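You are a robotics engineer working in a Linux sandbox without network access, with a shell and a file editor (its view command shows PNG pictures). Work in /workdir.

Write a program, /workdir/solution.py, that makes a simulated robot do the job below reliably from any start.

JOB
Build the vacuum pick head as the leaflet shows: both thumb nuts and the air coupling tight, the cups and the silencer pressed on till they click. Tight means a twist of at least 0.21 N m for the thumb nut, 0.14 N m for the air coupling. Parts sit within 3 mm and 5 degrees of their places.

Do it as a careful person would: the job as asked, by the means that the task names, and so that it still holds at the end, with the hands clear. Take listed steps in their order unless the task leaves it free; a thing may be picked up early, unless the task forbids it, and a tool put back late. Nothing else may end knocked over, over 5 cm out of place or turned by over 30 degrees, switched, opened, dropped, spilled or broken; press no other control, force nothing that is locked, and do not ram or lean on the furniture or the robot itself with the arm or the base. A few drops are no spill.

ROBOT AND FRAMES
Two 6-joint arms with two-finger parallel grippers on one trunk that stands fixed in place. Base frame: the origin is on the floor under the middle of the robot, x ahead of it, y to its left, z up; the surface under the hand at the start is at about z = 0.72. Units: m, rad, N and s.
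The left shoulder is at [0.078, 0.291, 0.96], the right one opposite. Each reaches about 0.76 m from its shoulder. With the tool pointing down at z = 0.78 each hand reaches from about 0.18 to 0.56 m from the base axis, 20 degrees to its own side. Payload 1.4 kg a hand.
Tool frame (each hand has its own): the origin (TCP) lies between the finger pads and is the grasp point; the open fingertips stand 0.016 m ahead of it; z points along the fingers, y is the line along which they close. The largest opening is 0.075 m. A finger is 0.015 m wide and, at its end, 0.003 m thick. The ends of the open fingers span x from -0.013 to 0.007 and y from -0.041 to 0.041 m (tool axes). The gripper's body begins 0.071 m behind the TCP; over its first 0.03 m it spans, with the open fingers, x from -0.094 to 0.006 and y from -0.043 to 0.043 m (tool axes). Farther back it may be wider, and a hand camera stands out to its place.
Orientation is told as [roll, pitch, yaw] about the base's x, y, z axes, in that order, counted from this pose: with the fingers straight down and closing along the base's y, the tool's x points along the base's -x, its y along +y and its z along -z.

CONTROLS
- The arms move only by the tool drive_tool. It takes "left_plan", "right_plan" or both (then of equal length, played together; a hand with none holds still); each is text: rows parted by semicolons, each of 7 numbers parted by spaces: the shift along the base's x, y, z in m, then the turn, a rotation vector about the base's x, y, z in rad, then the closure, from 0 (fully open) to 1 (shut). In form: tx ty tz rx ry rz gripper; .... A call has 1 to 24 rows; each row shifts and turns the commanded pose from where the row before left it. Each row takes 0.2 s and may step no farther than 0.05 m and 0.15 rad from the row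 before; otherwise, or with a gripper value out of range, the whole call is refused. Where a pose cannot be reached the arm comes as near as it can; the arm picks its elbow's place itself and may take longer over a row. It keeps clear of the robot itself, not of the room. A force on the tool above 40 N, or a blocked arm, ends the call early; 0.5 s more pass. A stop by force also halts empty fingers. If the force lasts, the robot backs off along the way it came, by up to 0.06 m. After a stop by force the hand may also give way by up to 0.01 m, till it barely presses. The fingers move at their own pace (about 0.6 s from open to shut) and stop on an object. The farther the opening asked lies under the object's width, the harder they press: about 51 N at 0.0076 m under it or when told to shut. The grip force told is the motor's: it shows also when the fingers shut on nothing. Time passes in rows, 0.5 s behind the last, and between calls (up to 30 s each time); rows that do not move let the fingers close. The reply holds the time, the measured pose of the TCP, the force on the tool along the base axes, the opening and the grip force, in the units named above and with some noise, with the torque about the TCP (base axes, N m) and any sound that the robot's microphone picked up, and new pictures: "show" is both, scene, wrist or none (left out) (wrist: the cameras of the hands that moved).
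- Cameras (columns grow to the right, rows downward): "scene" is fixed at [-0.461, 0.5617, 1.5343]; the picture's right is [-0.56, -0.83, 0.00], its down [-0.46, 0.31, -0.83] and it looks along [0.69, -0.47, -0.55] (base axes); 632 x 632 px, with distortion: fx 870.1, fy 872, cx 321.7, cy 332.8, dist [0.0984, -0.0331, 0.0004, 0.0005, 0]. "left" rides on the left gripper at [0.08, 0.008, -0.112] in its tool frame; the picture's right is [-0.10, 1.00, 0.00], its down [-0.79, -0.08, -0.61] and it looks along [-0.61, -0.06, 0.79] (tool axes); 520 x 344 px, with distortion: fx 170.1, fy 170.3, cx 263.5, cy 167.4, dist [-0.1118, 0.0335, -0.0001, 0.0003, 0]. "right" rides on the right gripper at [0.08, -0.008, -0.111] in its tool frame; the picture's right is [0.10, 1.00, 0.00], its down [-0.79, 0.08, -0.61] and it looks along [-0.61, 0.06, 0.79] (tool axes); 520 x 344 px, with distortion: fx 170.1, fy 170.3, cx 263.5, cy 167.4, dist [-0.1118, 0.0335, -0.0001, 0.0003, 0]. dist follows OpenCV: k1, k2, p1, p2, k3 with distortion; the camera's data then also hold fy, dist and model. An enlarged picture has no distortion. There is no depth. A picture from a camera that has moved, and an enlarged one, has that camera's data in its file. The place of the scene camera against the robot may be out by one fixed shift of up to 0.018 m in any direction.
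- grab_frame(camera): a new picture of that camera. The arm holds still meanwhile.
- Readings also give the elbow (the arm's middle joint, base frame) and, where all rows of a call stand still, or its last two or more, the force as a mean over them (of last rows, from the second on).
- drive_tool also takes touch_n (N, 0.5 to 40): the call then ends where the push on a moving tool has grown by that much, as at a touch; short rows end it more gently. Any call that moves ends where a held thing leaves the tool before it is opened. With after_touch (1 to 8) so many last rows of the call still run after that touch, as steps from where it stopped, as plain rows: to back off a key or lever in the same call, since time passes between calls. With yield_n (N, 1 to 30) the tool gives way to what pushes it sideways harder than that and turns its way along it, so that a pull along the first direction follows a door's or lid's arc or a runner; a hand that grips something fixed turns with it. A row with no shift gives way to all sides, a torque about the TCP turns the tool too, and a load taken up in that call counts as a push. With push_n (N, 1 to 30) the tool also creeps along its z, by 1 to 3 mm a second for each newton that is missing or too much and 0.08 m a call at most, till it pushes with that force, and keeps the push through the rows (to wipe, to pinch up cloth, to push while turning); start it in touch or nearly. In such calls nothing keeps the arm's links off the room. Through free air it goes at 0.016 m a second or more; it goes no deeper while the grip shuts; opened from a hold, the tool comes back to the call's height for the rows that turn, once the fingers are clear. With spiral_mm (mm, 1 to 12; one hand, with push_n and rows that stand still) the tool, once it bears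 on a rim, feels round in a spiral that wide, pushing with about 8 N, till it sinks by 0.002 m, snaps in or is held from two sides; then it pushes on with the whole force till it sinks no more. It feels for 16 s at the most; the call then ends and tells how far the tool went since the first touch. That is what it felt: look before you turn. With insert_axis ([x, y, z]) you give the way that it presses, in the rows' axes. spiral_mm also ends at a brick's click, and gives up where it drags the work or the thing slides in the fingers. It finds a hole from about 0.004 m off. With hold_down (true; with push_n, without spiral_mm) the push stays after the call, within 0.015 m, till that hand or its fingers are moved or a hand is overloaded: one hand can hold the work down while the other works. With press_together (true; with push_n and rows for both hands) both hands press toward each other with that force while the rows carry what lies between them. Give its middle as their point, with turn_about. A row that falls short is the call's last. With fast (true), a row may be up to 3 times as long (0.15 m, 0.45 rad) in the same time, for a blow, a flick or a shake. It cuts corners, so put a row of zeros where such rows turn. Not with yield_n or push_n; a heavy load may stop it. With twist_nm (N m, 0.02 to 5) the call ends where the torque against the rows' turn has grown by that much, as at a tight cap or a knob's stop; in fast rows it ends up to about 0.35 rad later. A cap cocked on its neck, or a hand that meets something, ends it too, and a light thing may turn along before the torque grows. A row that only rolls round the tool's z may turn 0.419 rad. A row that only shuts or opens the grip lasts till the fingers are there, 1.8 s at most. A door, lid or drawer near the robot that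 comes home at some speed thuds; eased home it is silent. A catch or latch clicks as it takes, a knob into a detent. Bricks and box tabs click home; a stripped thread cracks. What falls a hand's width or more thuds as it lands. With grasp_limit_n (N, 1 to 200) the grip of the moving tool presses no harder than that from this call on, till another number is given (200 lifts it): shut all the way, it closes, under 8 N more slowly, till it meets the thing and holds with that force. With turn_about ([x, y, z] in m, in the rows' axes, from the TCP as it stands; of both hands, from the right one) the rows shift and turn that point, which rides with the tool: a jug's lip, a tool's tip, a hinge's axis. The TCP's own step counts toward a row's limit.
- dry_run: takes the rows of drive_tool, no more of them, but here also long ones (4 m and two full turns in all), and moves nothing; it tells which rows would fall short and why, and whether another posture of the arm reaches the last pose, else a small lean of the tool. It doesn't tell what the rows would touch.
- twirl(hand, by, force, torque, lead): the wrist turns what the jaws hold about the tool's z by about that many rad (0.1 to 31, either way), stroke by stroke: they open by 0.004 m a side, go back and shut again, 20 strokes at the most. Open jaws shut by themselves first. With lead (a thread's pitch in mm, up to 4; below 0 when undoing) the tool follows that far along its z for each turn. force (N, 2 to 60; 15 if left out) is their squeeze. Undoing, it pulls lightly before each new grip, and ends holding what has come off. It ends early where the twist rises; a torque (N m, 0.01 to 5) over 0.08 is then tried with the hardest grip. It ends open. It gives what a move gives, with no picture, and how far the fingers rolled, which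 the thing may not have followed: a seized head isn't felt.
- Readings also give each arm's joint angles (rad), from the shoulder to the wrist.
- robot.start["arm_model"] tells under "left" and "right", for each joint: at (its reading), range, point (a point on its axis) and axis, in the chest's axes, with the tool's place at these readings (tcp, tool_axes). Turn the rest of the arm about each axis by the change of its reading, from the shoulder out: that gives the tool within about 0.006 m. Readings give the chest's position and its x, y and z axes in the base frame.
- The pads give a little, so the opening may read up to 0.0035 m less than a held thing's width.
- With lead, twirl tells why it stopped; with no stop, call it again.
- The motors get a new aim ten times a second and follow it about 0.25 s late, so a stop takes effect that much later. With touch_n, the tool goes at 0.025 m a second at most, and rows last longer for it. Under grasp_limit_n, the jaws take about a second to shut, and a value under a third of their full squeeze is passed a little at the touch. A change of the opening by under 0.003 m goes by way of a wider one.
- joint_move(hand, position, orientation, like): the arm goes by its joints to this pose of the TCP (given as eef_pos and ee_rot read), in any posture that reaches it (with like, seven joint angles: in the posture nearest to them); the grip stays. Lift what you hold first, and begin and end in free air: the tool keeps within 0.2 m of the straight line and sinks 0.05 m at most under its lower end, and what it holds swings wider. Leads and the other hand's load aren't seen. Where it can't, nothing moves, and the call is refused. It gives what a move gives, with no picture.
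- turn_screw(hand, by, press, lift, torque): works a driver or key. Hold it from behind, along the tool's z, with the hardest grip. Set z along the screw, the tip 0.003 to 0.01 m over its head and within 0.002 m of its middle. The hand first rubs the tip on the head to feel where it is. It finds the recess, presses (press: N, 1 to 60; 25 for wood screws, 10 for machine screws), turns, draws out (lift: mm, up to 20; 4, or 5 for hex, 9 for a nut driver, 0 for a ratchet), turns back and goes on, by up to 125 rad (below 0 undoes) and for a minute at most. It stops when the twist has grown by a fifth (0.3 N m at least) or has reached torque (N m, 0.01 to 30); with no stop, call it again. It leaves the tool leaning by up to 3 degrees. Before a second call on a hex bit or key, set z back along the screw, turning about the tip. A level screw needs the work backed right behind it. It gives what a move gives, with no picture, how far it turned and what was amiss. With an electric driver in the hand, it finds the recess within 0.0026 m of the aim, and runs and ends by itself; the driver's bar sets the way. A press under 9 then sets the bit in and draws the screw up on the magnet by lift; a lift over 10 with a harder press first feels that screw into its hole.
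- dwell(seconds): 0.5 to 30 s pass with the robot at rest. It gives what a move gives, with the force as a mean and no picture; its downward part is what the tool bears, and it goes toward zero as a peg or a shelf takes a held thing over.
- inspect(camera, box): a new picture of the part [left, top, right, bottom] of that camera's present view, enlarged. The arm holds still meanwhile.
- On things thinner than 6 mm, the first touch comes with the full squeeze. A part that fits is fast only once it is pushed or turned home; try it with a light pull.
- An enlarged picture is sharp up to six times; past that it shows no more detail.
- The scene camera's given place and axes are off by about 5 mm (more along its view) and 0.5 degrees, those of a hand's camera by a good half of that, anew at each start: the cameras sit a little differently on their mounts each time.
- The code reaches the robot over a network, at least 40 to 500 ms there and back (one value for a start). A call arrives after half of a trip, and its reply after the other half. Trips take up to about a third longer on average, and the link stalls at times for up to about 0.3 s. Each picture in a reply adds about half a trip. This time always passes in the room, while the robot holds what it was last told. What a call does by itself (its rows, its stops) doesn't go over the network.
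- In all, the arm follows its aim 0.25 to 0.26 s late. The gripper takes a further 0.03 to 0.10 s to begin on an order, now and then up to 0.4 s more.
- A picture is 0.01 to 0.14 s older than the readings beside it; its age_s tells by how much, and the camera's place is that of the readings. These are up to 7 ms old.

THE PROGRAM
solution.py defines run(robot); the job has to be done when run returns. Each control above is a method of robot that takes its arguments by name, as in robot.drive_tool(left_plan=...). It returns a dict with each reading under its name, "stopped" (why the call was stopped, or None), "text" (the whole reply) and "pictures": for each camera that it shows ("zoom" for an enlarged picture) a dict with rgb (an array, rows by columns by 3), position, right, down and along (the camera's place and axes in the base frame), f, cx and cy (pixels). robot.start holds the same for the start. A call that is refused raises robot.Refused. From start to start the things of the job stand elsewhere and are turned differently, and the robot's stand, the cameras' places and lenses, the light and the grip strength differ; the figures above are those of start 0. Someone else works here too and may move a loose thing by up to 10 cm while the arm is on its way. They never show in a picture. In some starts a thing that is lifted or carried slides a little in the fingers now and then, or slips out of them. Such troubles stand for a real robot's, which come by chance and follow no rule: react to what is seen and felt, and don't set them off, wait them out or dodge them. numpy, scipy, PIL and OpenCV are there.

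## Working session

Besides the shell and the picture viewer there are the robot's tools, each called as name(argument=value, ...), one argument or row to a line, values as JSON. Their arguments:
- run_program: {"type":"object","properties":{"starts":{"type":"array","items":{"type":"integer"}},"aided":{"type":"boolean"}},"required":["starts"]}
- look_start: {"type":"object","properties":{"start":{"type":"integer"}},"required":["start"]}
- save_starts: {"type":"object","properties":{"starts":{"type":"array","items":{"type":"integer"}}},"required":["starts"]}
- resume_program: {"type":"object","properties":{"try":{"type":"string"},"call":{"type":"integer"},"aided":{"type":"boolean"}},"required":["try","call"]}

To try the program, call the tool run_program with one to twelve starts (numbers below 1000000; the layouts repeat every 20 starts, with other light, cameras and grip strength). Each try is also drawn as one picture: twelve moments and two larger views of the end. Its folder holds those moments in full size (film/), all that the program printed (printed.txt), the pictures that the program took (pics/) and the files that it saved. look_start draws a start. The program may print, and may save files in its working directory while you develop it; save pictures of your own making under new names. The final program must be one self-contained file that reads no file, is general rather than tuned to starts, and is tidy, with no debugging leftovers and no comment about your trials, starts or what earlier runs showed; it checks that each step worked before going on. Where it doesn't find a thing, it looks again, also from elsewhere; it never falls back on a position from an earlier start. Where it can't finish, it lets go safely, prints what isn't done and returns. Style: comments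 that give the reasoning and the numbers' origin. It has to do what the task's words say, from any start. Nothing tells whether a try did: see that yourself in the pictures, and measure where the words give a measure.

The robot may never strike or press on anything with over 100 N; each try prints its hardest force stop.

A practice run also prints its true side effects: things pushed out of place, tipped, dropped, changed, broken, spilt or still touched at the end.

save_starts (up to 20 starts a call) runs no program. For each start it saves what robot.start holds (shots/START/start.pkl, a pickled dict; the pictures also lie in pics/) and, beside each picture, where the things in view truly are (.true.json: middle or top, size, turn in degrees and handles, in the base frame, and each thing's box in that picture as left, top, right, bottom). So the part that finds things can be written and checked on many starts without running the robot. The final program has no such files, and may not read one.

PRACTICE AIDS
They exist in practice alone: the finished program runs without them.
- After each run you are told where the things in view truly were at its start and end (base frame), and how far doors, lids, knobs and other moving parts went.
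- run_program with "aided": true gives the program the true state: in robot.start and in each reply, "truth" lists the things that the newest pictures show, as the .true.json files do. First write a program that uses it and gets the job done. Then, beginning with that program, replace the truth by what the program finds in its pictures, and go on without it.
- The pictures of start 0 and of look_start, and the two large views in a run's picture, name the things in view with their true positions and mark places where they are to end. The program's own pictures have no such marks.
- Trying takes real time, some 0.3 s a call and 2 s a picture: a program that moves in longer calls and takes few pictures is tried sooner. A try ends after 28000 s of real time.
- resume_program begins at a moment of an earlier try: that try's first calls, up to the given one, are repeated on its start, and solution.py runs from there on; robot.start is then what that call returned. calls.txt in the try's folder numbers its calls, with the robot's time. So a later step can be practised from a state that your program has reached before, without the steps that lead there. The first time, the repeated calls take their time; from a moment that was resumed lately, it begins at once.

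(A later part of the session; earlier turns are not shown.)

```bash
cd /workdir && ls -la . src dev runs view | head -120 && cat src/p10_geometry.py
```

```text
.:
total 44
drwxr-xr-x  9 agent agent 4096 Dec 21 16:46 .
drwxr-xr-x 22 root  root  4096 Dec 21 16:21 ..
drwxr-xr-x  2 agent agent 4096 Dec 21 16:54 dev
drwxr-xr-x  2 agent agent 4096 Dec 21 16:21 pics
drwxr-xr-x 13 agent agent 4096 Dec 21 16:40 runs
drwxr-xr-x 22 agent agent 4096 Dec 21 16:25 shots
-rw-r--r--  1 agent agent 4143 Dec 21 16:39 solution.py
drwxr-xr-x  2 agent agent 4096 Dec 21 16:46 src
drwxr-xr-x  3 agent agent 4096 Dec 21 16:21 start0
drwxr-xr-x  2 agent agent 4096 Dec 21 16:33 view

dev:
total 323780
drwxr-xr-x 2 agent agent      4096 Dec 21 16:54 .
drwxr-xr-x 9 agent agent      4096 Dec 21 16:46 ..
-rw-r--r-- 1 agent agent        48 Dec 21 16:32 a1.py
-rw-r--r-- 1 agent agent      1531 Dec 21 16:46 a3.py
-rw-r--r-- 1 agent agent      1012 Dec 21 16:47 a4.py
-rw-r--r-- 1 agent agent      2040 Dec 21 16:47 a5.py
-rw-r--r-- 1 agent agent       989 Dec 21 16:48 a6.py
-rw-r--r-- 1 agent agent      2540 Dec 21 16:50 a7.py
-rw-r--r-- 1 agent agent       933 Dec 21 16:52 a8.py
-rw-r--r-- 1 agent agent      3010 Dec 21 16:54 a9.py
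-rw-r--r-- 1 agent agent      2664 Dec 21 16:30 base.py
-rw-r--r-- 1 agent agent 165436164 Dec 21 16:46 cal.pkl
-rw-r--r-- 1 agent agent      1062 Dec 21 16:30 e1.py
-rw-r--r-- 1 agent agent      1564 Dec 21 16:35 e2.py
-rw-r--r-- 1 agent agent      1479 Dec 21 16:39 e3.py
-rw-r--r-- 1 agent agent 166025600 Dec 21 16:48 fing.pkl
-rw-r--r-- 1 agent agent      4880 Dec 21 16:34 fit0.py
-rw-r--r-- 1 agent agent      1132 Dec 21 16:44 prof.py
-rw-r--r-- 1 agent agent       316 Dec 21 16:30 truth.py
-rw-r--r-- 1 agent agent       728 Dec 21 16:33 vis0.py
-rw-r--r-- 1 agent agent      4518 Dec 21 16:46 vis1.py

runs:
total 52
drwxr-xr-x 13 agent agent 4096 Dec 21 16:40 .
drwxr-xr-x  9 agent agent 4096 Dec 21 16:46 ..
drwxr-xr-x  4 agent agent 4096 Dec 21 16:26 002_start4
drwxr-xr-x  4 agent agent 4096 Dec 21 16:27 003_start3
drwxr-xr-x  4 agent agent 4096 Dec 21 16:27 003_start6
drwxr-xr-x  4 agent agent 4096 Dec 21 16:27 003_start7
drwxr-xr-x  4 agent agent 4096 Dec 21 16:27 003_start9
drwxr-xr-x  4 agent agent 4096 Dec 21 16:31 004_start0
drwxr-xr-x  4 agent agent 4096 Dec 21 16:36 005_start9
drwxr-xr-x  4 agent agent 4096 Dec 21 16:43 006_start13
drwxr-xr-x  4 agent agent 4096 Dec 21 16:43 006_start16
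drwxr-xr-x  4 agent agent 4096 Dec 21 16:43 006_start2
drwxr-xr-x  4 agent agent 4096 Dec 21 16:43 006_start5

src:
total 12
drwxr-xr-x 2 agent agent 4096 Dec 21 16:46 .
drwxr-xr-x 9 agent agent 4096 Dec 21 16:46 ..
-rw-r--r-- 1 agent agent 2059 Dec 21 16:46 p10_geometry.py

view:
total 21440
drwxr-xr-x 2 agent agent    4096 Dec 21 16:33 .
drwxr-xr-x 9 agent agent    4096 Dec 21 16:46 ..
-rw-r--r-- 1 agent agent 3281387 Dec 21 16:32 e1.png
-rw-r--r-- 1 agent agent 4412557 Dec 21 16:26 leaf.png
-rw-r--r-- 1 agent agent  486146 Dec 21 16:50 o.png
-rw-r--r-- 1 agent agent 3819861 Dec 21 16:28 parts.png
-rw-r--r-- 1 agent agent 2933795 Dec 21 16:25 scenes0.png
-rw-r--r-- 1 agent agent 2995924 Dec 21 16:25 scenes1.png
-rw-r--r-- 1 agent agent 2936397 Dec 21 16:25 scenes2.png
-rw-r--r-- 1 agent agent 1061728 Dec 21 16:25 scenes3.png
import math

import cv2
import numpy as np
from scipy.ndimage import map_coordinates
from scipy.spatial.transform import Rotation

MM = 0.001
DEG = math.pi / 180
UP = np.array([0.0, 0.0, 1.0])
DOWN = np.diag([-1.0, 1.0, -1.0])  # the tool's axes at roll = pitch = yaw = 0
inv = np.linalg.inv
norm = np.linalg.norm


# ---------------------------------------------------------------- poses (4 x 4 matrices)

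def turn(vector):
    """Rotation matrix of a rotation vector."""
    return cv2.Rodrigues(np.asarray(vector, float))[0]


def turn_of(matrix):
    """Rotation vector of a rotation matrix."""
    return Rotation.from_matrix(matrix).as_rotvec()


def pose(place=(0, 0, 0), axes=None):
    result = np.eye(4)
    result[:3, 3] = place
    if axes is not None:
        result[:3, :3] = axes
    return result


def flat_pose(x, y, z, yaw):
    return pose((x, y, z), turn(UP * yaw))


def nudge(frame, step):
    """The frame after a step (shift, turn) along and about its own axes."""
    return frame @ pose(step[:3], turn(step[3:]))


def step_between(first, second):
    """The step for which nudge(first, step) is second."""
    change = inv(first) @ second
    return np.r_[change[:3, 3], turn_of(change[:3, :3])]


def shifted(frame, shift):
    """The frame moved along the base's axes."""
    return pose(frame[:3, 3] + shift, frame[:3, :3])


def carry(frame, points):
    return np.asarray(points) @ frame[:3, :3].T + frame[:3, 3]


def unit(vectors):
    return vectors / np.maximum(norm(vectors, axis=-1, keepdims=True), 1e-12)


def wrap(angle):
    return (angle + math.pi) % (2 * math.pi) - math.pi


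def heading(vector):
    return math.atan2(vector[1], vector[0])


def tool_axes(yaw, lean):
    """Fingers down with the closing line level, then leant to point toward yaw."""
    return turn(UP * yaw) @ turn((0, -lean, 0)) @ DOWN


def spread(shift, angle):
    """Covariance of a step, from standard deviations in mm and degrees (one or three each)."""
    return np.diag(np.r_[np.ones(3) * shift * MM, np.ones(3) * angle * DEG] ** 2)
```

```bash
cd /workdir && cat dev/base.py dev/vis1.py
```

```text
import numpy as np, pickle, cv2
from scipy.spatial.transform import Rotation as Rot
DOWN=np.diag([-1.,1.,-1.])
def rpy2R(rpy): return Rot.from_euler('xyz',rpy).as_matrix()@DOWN
def R2rpy(R): return Rot.from_matrix(R@DOWN).as_euler('xyz')
def rv(R): return Rot.from_matrix(R).as_rotvec()
def Rv(v): return Rot.from_rotvec(v).as_matrix()
def ori(yaw,lean=0.):
    return Rv([0,0,yaw])@Rv([0,-lean,0])@DOWN
J=[0,1,3,4,5,6]
class Kin:
    def __init__(s,start,hand):
        m=start['arm_model'][hand]; o=np.array(start['chest position'])
        s.at=np.array(m['at'])[J]; s.pt=np.array(m['point'])[J]+o; s.ax=np.array(m['axis'])[J]
        s.ax/=np.linalg.norm(s.ax,axis=1)[:,None]
        s.rng=np.array(m['range'])[J]; s.p0=np.array(m['tcp'])+o; s.R0=Rot.from_matrix(np.array(m['tool_axes']).T).as_matrix()
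    def fk(s,q,jac=False):
        R=np.eye(3);t=np.zeros(3);A=[];P=[]
        for i in range(6):
            A.append(R@s.ax[i]);P.append(R@s.pt[i]+t)
            Ri=Rv(s.ax[i]*(q[i]-s.at[i]))
            t=t+R@(s.pt[i]-Ri@s.pt[i]);R=R@Ri
        p=R@s.p0+t;R=R@s.R0
        if not jac: return p,R
        A=np.array(A);P=np.array(P)
        return p,R,np.vstack([np.cross(A,p-P).T,A.T])
    def ik(s,p,R,q0):
        q=np.array(q0,float)
        for it in range(60):
            pp,RR,Jc=s.fk(q,True)
            e=np.r_[p-pp,rv(R@RR.T)]
            if np.abs(e).max()<1e-7: break
            d=Jc.T@np.linalg.solve(Jc@Jc.T+1e-6*np.eye(6),e)
            q+=d*min(1,.3/np.abs(d).max())
        return q,np.abs(e).max()
class Rec:
    def __init__(s,robot):
        s.r=robot;s.log=[('start',{},robot.start)];s.last=robot.start
        s.cmd={h:[np.array(robot.start[h+'_eef_pos']),rpy2R(robot.start[h+'_ee_rot'])] for h in('left','right')}
        s.g={'left':0.,'right':0.}
    def call(s,name,tag='',**k):
        r=getattr(s.r,name)(**k)
        r['tag']=tag; r['cmd']={h:[a.copy() for a in c] for h,c in s.cmd.items()}
        s.log.append((name,k,r))
        if 'left_eef_pos' in r or 'right_eef_pos' in r: s.last={**s.last,**r}
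        return r
    def go(s,h,p,R=None,g=None,step=.04,rstep=.13,still=0,tag='',**k):
        p0,R0=s.cmd[h]; p=np.array(p,float)
        if R is None:R=R0
        if g is not None:s.g[h]=g
        w=rv(R@R0.T);n=max(1,int(np.ceil(max(np.linalg.norm(p-p0)/step,np.linalg.norm(w)/rstep))))
        row=' '.join('%.6f'%x for x in np.r_[(p-p0)/n,w/n,s.g[h]])
        rows=[row]*n+['0 0 0 0 0 0 %.4f'%s.g[h]]*still
        s.cmd[h]=[p,R]
        while rows:
            r=s.call('drive_tool',tag,**{h+'_plan':';'.join(rows[:24])},**k);rows=rows[24:]
        return r
    def save(s): pickle.dump(s.log,open('log.pkl','wb'))
import sys; sys.path.insert(0,'/workdir/src')
from p10_geometry import *
import pickle
from PIL import Image
LUM,METAL,BRASS,RED,BLUE=range(5)
MIX=np.array([[1/3,1/3,1/3],[-1,0,1],[0,1,-1],[1,-4/3,1/3],[-4/3,0,1]],np.float32)
def table_tint(rgb):
    c=rgb.reshape(-1,3).astype(float)+1
    k=(c[:,0]>70)&(c[:,0]<250)&(c[:,2]/c[:,0]>.55)&(c[:,2]/c[:,0]<.86)&(c[:,1]/c[:,0]>.75)&(c[:,1]>c[:,2])
    return np.median(c[k]/c[k,:1],0),k.mean()
class Shot:
    def __init__(s,p,tint):
        s.rgb=p['rgb'];s.f=p['f'];s.c=np.array([p['cx'],p['cy']])
        im=s.rgb.astype(np.float32)/np.float32(tint);im/=np.percentile(im.mean(2),75)
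        s.ch=np.moveaxis(cv2.GaussianBlur(im,(0,0),.7)@MIX.T,2,0)
        s.cam=pose(p['position'],Rotation.from_matrix(np.c_[p['right'],p['down'],p['along']]).as_matrix())
    def px(s,X): return X[...,:2]/np.maximum(X[...,2:],.01)*s.f+s.c
def circle(c,r,n,ch,sg):
    a=np.arange(n)*2*np.pi/n;N=np.c_[np.cos(a),np.sin(a),0*a]
    return np.c_[np.array(c)*MM+r*MM*N,np.cross(UP,N),N,np.full(n,ch),np.full(n,sg)]
def outline(C,ch,step=3):
    out=[]
    for a,b in zip(C,C[1:]+C[:1]):
        a=np.r_[a,0.];b=np.r_[b,0.];n=int(norm(b-a)/step);t=(np.arange(n)+.5)/n;d=unit(b-a)
        out.append(np.c_[(a+t[:,None]*(b-a))*MM,np.tile(np.r_[d,np.cross(d,UP),ch,-1],(n,1))])
    return np.vstack(out)
HX=[-80,-48,-16,16,48,80]
def man_edges(rh=6.6,rs=4.6,ro=16,ri=14,hw=20,hl=142,bw=54,bd=72,px_=32,py=52,pitch=32):
    return np.vstack([circle((x*pitch/32,0,0),rh,24,LUM,1) for x in HX]+[circle((-px_,-py,0),rh,24,LUM,1),circle((px_,-py,0),rs,18,LUM,1),circle((-px_,-py,0),ro,32,BLUE,-1),circle((-px_,-py,0),ri,32,BLUE,1),
     outline([(hl,hw),(-hl,hw),(-hl,-hw),(-bw,-hw),(-bw,-bd),(bw,-bd),(bw,-hw),(hl,-hw)],METAL)])
MAN=man_edges()
def search(shot,T,E,span=.03,yaws=np.arange(-9,10,3)*DEG,res=.001):
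    half=.16+span;g=np.arange(-half,half,res);a,b=np.meshgrid(g,g)
    m=shot.px(carry(T,np.stack([a,b,0*a],-1))).astype(np.float32)
    inside=cv2.erode(cv2.remap(np.ones(shot.rgb.shape[:2],np.uint8),m[...,0],m[...,1],cv2.INTER_NEAREST),np.ones((7,7)))
    F={}
    for ch in np.unique(E[:,9]).astype(int):
        o=cv2.GaussianBlur(cv2.remap(shot.ch[ch],m[...,0],m[...,1],cv2.INTER_LINEAR),(0,0),1.5)
        gx,gy=cv2.Sobel(o,-1,1,0)/8,cv2.Sobel(o,-1,0,1)/8;mg=np.hypot(gx,gy)+(.04 if ch==LUM else .02)
        F[ch]=(gx/mg*inside,gy/mg*inside)
    n=int(.16/res);best=(-1,)
    for yw in yaws:
        R=turn(UP*yw);P=np.round(E[:,:3]@R.T/res).astype(int)+n;N=E[:,6:9]@R.T*E[:,10:];S=0
        for ch in F:
            k=E[:,9]==ch
            for j in(0,1):
                t=np.zeros((2*n+1,2*n+1),np.float32);np.add.at(t,(P[k,1],P[k,0]),N[k,j]);S=S+cv2.matchTemplate(F[ch][j],t,cv2.TM_CCORR)
        _,v,_,loc=cv2.minMaxLoc(S)
        if v>best[0]:best=(v,T@flat_pose(g[loc[0]+n],g[loc[1]+n],0,yw))
    return best
def fit(shot,T0,E,cov,ranges=(8,5,3,2),mask=None):
    T=T0;W=inv(cov)
    for rg in ranges:
        X=carry(T,E[:,:3]);u=shot.px(X);tg=unit(shot.px(X+E[:,3:6]@T[:3,:3].T*1e-4)-u);n=np.c_[tg[:,1],-tg[:,0]]
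        n*=np.sign(((shot.px(X+E[:,6:9]@T[:3,:3].T*1e-4)-u)*n).sum(1))[:,None]
        s=np.arange(-rg-1,rg+1.01,.5);S=u[:,None]+s[None,:,None]*n[:,None]
        V=map_coordinates(shot.ch,[np.broadcast_to(E[:,9:10],S.shape[:2]),S[...,1],S[...,0]],order=1,cval=np.nan)
        vis=np.isfinite(V).all(1)
        if mask is not None: vis&=map_coordinates(mask,u[:,::-1].T,order=0)==0
        V=np.nan_to_num(V);G=(V[:,2:]-V[:,:-2])*E[:,10:];s=s[1:-1]
        i=G[:,1:-1].argmax(1)+1;k=np.arange(len(i));a,b,c=G[k,i-1],G[k,i],G[k,i+1]
        ok=vis&(b>.015)&(b>=a)&(b>=c)
        tgt=u+n*(s[i]+.25*(a-c)/np.minimum(a-2*b+c,-1e-6))[:,None]
        for it in range(3):
            X=carry(T,E[:,:3]);u=shot.px(X);r=((tgt-u)*n).sum(1)
            g=np.c_[n*shot.f,-((u-shot.c)*n).sum(1)]/np.maximum(X[:,2:],.01)@T[:3,:3];Jc=np.c_[g,np.cross(E[:,:3],g)]
            w=ok/(1+(r/(rg/3))**2)**2
            H=Jc.T@(Jc*w[:,None]);T=nudge(T,np.linalg.solve(H+W,Jc.T@(w*r)-W@step_between(T0,T)))
    good=ok&(np.abs(r)<1)
    return dict(T=T,H=H,good=good,vis=vis,u=u,r=r,ok=ok)
def draw(shot,f,z=2):
    im=cv2.resize(shot.rgb,None,fx=z,fy=z,interpolation=cv2.INTER_CUBIC)
    for q,g,v in zip(f['u'],f['good'],f['vis']):
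        if v: cv2.circle(im,tuple(int(round(x)) for x in ((q+.5)*z-.5)),1 if z>1 else 0,(0,255,0) if g else (255,0,0),-1)
    return im
def read_pose(r,h): return pose(r[h+'_eef_pos'],Rotation.from_euler('xyz',r[h+'_ee_rot']).as_matrix()@DOWN)
```

```bash
cd /workdir && cat dev/a7.py dev/a9.py dev/e3.py dev/truth.py; cat shots/0/*.true.json 2>/dev/null | head -60; ls shots/0 shots/0/pics
```

```text
from vis1 import *
from scipy.optimize import least_squares
np.set_printoptions(suppress=True,precision=2,linewidth=170)
S=pickle.load(open('fing.pkl','rb'))
V0=np.array([[-45,1,-25],[-25,.5,-5],[-5,0,15],[6,0,15.],[6,2,15],[6,4.5,0],[6,9,-13],[6,14,-28]])
def proj(sh,T,V,w,sg):
    P=V*MM;P[:,1]=sg*(P[:,1]+w/2);return sh.px(carry(T,P))
def dist(Q,U):
    a=U[:-1];d=U[1:]-a;t=np.clip(((Q[:,None]-a)*d).sum(2)/(d*d).sum(1),0,1);e=Q[:,None]-a-t[...,None]*d
    D=norm(e,axis=2);i=D.argmin(1);k=np.arange(len(Q))
    return D[k,i]*np.sign(e[k,i,0]*d[i,1]-e[k,i,1]*d[i,0]),i,t[k,i]
data=[]
for j,(st,h,w,sh,T) in enumerate(S):
    if w<.005: continue
    L=sh.ch[LUM];m=cv2.morphologyEx((L<.55).astype(np.uint8),cv2.MORPH_OPEN,np.ones((3,3)))
    n,lab=cv2.connectedComponents(m)
    u=proj(sh,T,np.array([[6,8,-35.]]),w,1 if h=='right' else -1)[0] if 0 else None
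    keep=np.zeros_like(m)
    for sg in(-1,1):
        u=proj(sh,T,np.array([[0,3,-15.]]),w,sg)[0].astype(int);u=np.clip(u,0,[519,340])
        if lab[u[1],u[0]]: keep|=lab==lab[u[1],u[0]]
    C=np.vstack([c[:,0] for c in cv2.findContours(keep,cv2.RETR_EXTERNAL,cv2.CHAIN_APPROX_NONE)[0]])[::2].astype(float)
    gx,gy=cv2.Sobel(L,-1,1,0),cv2.Sobel(L,-1,0,1);I=C.astype(int);n=unit(np.c_[gx[I[:,1],I[:,0]],gy[I[:,1],I[:,0]]])
    s=np.arange(-4,4.1,.25);P=C[:,None]+s[None,:,None]*n[:,None];V=map_coordinates(L,[P[...,1],P[...,0]],order=1,cval=np.nan)
    ok=np.isfinite(V).all(1)&(V[:,-1]>.75)&(V[:,0]<.45)&(C[:,1]<245);V=V[ok];fr=np.clip((V-V[:,:1])/(V[:,-1:]-V[:,:1]),0,1)
    Q=C[ok]+n[ok]*(4.125-fr.sum(1)*.25)[:,None]
    data.append((j//5,w,sh,T,Q))

def unpack(x): return V0+x[:24].reshape(8,3),x[24:72].reshape(8,6),x[72:]
def res(x,cut,data):
    V,E,dw=unpack(x);r=[]
    for c,w,sh,T,Q in data:
        T2=inv(nudge(inv(T),np.r_[E[c,:3]*MM,E[c,3:]*DEG]));w=w+MM*dw[0 if w<.02 else 1 if w<.05 else 2]
        d=[dist(Q,proj(sh,T2,V,w,sg)) for sg in(-1,1)];k=np.abs(d[0][0])<np.abs(d[1][0]);e=np.where(k,d[0][0],-d[1][0])
        r.append(e)
    if cut is None: return r
    e=np.concatenate(r)
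    return np.r_[e/(1+(e/cut)**2)**.3*.5,(x[:24].reshape(8,3)/[2,3,4]).ravel(),(E/[2,2,2,.2,.2,.2]).ravel(),dw/[1,1,.1]]
x=np.zeros(75);d=data
for cut in(15,5,2,1,1):
    r=res(x,None,data);d=[(c,w,sh,T,Q[np.abs(e)<cut*1.7]) for (c,w,sh,T,Q),e in zip(data,r)]
    x=least_squares(res,x,args=(cut/2,d),max_nfev=15,x_scale='jac').x
V,E,dw=unpack(x);print(V);print(E,E.mean(0),dw)
print([(len(e),round(float(np.median(e)),2),round(float(e.std()),2)) for e in res(x,None,d)])
from vis1 import *
from base import Kin,J
from scipy.optimize import least_squares
np.set_printoptions(suppress=True,precision=2,linewidth=170)
out=pickle.load(open('cal.pkl','rb'))
def grav(K,q):
    p,R,Jc=K.fk(q,True);c=p+R@[-.044,0,-.13]
    return Jc[2]+np.cross(Jc[3:].T,c-p)[:,2]
Esc=np.array([[-1.11,-0.22,0.78],[2.57,0.27,-2.29],[0.59,1.67,0.94],[-2.63,-2.,0.22],[-2.44,0.15,5.11],[-0.89,1.8,1.82],[-0.67,-2.41,-2.93],[-1.55,-1.61,-4.03]])
sets=[];i=0
for st,(S,TM,D) in out.items():
  L=pickle.load(open(f'../runs/006_start{st}/log.pkl','rb'))
  for h in('right','left'):
    K=Kin(S,h);seq=[];Q=[];last=None
    for n,k,r in L[1:]:
        if n!='inspect':
            H=read_pose(r,h);Q.append(K.ik(H[:3,3],H[:3,:3],np.array(r[h+'_joint angles'])[J])[0])
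        elif r['tag']=='zoom' and k['camera']==h: seq.append(len(Q)-1)
    DD=[d for d in D if d['h']==h]
    for d,j in zip(DD,seq):
        d['j']=j;d['qm']=Q[j];d['qc']=K.ik(d['cmd'][0],d['cmd'][1],d['q'][J])[0];d['g']=grav(K,d['qm']);d['he']=inv(d['read'])@d['cam']
        d['J']=K.fk(d['qm'],True)[2]
    DD=[d for d in DD if d['ng']>200]
    he=DD[0]['he'].copy();he[:3,3]=np.mean([d['he'][:3,3] for d in DD],0);he[:3,:3]=Rotation.from_matrix([d['he'][:3,:3] for d in DD]).mean().as_matrix()
    he=nudge(he,np.r_[Esc[i]*MM,0,0,0]);i+=1
    sets.append((K,TM,DD,np.array(Q),he))
def play(Q,w):
    b=np.zeros(6);o=[b]
    for d in np.diff(Q,axis=0): b=np.clip(b+d,-w,w);o.append(b)
    return np.array(o)/w
for law,par in[('none',0),('tanh',.001),('tanh',.003),('tanh',.008),('play',.0003),('play',.001),('play',.003),('play',.006)]:
    # linear regression, shared sag/backlash/hand-eye offset
    rows=[];y=[];n=len(sets);P=18
    for si,(K,TM,DD,Q,he) in enumerate(sets):
        B=play(Q,par) if law=='play' else None
        def r0(d,x):
            p,R=K.fk(d['qm']+x[:6]);H=pose(p+x[6:9],R);H=nudge(H@he,np.r_[x[12:15]*0,x[9:12]])@inv(he);Bt=TM@flat_pose(x[12],x[13],0,x[14])@inv(d['T'])@inv(he)
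            return np.r_[(Bt[:3,3]-H[:3,3])*1e3,turn_of(Bt[:3,:3]@H[:3,:3].T)/DEG*3]
        x0=least_squares(lambda x:np.r_[np.concatenate([r0(d,x) for d in DD]),x/([.05]*6+[.02]*3+[.005]*3+[.0005]*2+[.007])],np.zeros(15),x_scale=.01,max_nfev=4).x
        for d in DD:
            e=r0(d,x0);Jx=np.stack([(e-r0(d,x0+v))/1e-6 for v in np.eye(15)*1e-6],1)
            b=np.zeros(6) if law=='none' else np.tanh((d['qc']-d['qm'])/par) if law=='tanh' else B[d['j']]
            A=np.zeros((6,15*n+15));A[:,si*15:si*15+15]=Jx;A[:,-15:-9]=Jx[:,:6]*d['g'];A[:,-9:-3]=Jx[:,:6]*b;A[:3,-3:]=d['read'][:3,:3]*1e3
            rows.append(A);y.append(e+Jx@x0)
    A=np.vstack(rows);y=np.concatenate(y);sg=np.array(([.05]*6+[.02]*3+[.005]*3+[.0005]*2+[.007])*n+[.2]*6+[.02]*6+[.003]*3)
    x=np.linalg.solve(A.T@A*4+np.diag(1/sg**2),A.T@y*4);r=(y-A@x).reshape(-1,6)
    print(law,par,'pos',r[:,:3].std(0),'rot',r[:,3:].std(0)/3,'sag',x[-15:-9]/DEG,'bl',x[-9:-3]*1e3,'tcp',x[-3:]*1e3)
X=x[:-15].reshape(n,15);print(X[:,:6]/DEG);print(X[:,6:9]*1e3)
def run(robot):
    s=Rec(robot);rng=np.random.default_rng(1)
    try:
        m=[t for t in robot.start['truth'] if 'manifold' in t['name']][0]
        Rm=Rv([0,0,np.radians(m['yaw'])]);c=np.array(m['centre'])+Rm@[0,.026,0]
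        for h,by in(('right',-.3),('left',.3)): s.go(h,[.25,by*1.4,.97],ori(0))
        for h,by in(('right',-.3),('left',.3)):
            K=Kin(robot.start,h)
            for g in (0,.5,.84,1,0):
                s.go(h,[.33,by*.6,.93],ori(0),g=g,still=4)
                s.call('inspect','finger',camera=h,box=[206,110,380,225] if h=='left' else [147,110,321,225])
            n=0
            while n<22:
                p=c+[rng.uniform(-.05,.02),rng.uniform(-.12,.12),0];p[2]=rng.uniform(.815,.89)
                rad=np.arctan2(p[1]-by,p[0]-.06);R=ori(rad+rng.uniform(-1.3,1.3),rng.uniform(-.15,.5))
                q,e=K.ik(p,R,[.5,.9,1.2,.8,1.57,0] if h=='left' else [.5,.9,1.2,.8,1.57,0])
                if e>1e-5 or q[2]<.75 or (q<K.rng[:,0]+.1).any() or (q>K.rng[:,1]-.1).any(): continue
                n+=1
                s.go(h,p,R)
                s.go(h,p+rng.normal(0,.003,3))
                s.call('dwell',seconds=.5)
                s.call('inspect','zoom',camera=h,box=[153,50,373,196])
                if n%4==0:
                    s.call('dwell',seconds=.5)
                    s.call('inspect','zoom',camera=h,box=[176,70,350,185])
            s.go(h,s.cmd[h][0]+[0,0,.05]);s.go(h,[.25,by*1.4,.97],ori(0))
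    finally: s.save()
import json, numpy as np
def layout(i):
    T={}
    for c in ['scene','left','right']:
        for t in json.load(open(f'/workdir/shots/{i%20}/pics/000_{c}.true.json'))['things']:
            T[(t['name'],tuple(t['centre']))]=t
    out={}
    for (n,_),t in T.items(): out.setdefault(n,[]).append(t)
    return out
shots/0:
pics
start.pkl

shots/0/pics:
000_left.json
000_left.png
000_left.true.json
000_right.json
000_right.png
000_right.true.json
000_scene.json
000_scene.png
000_scene.true.json
```

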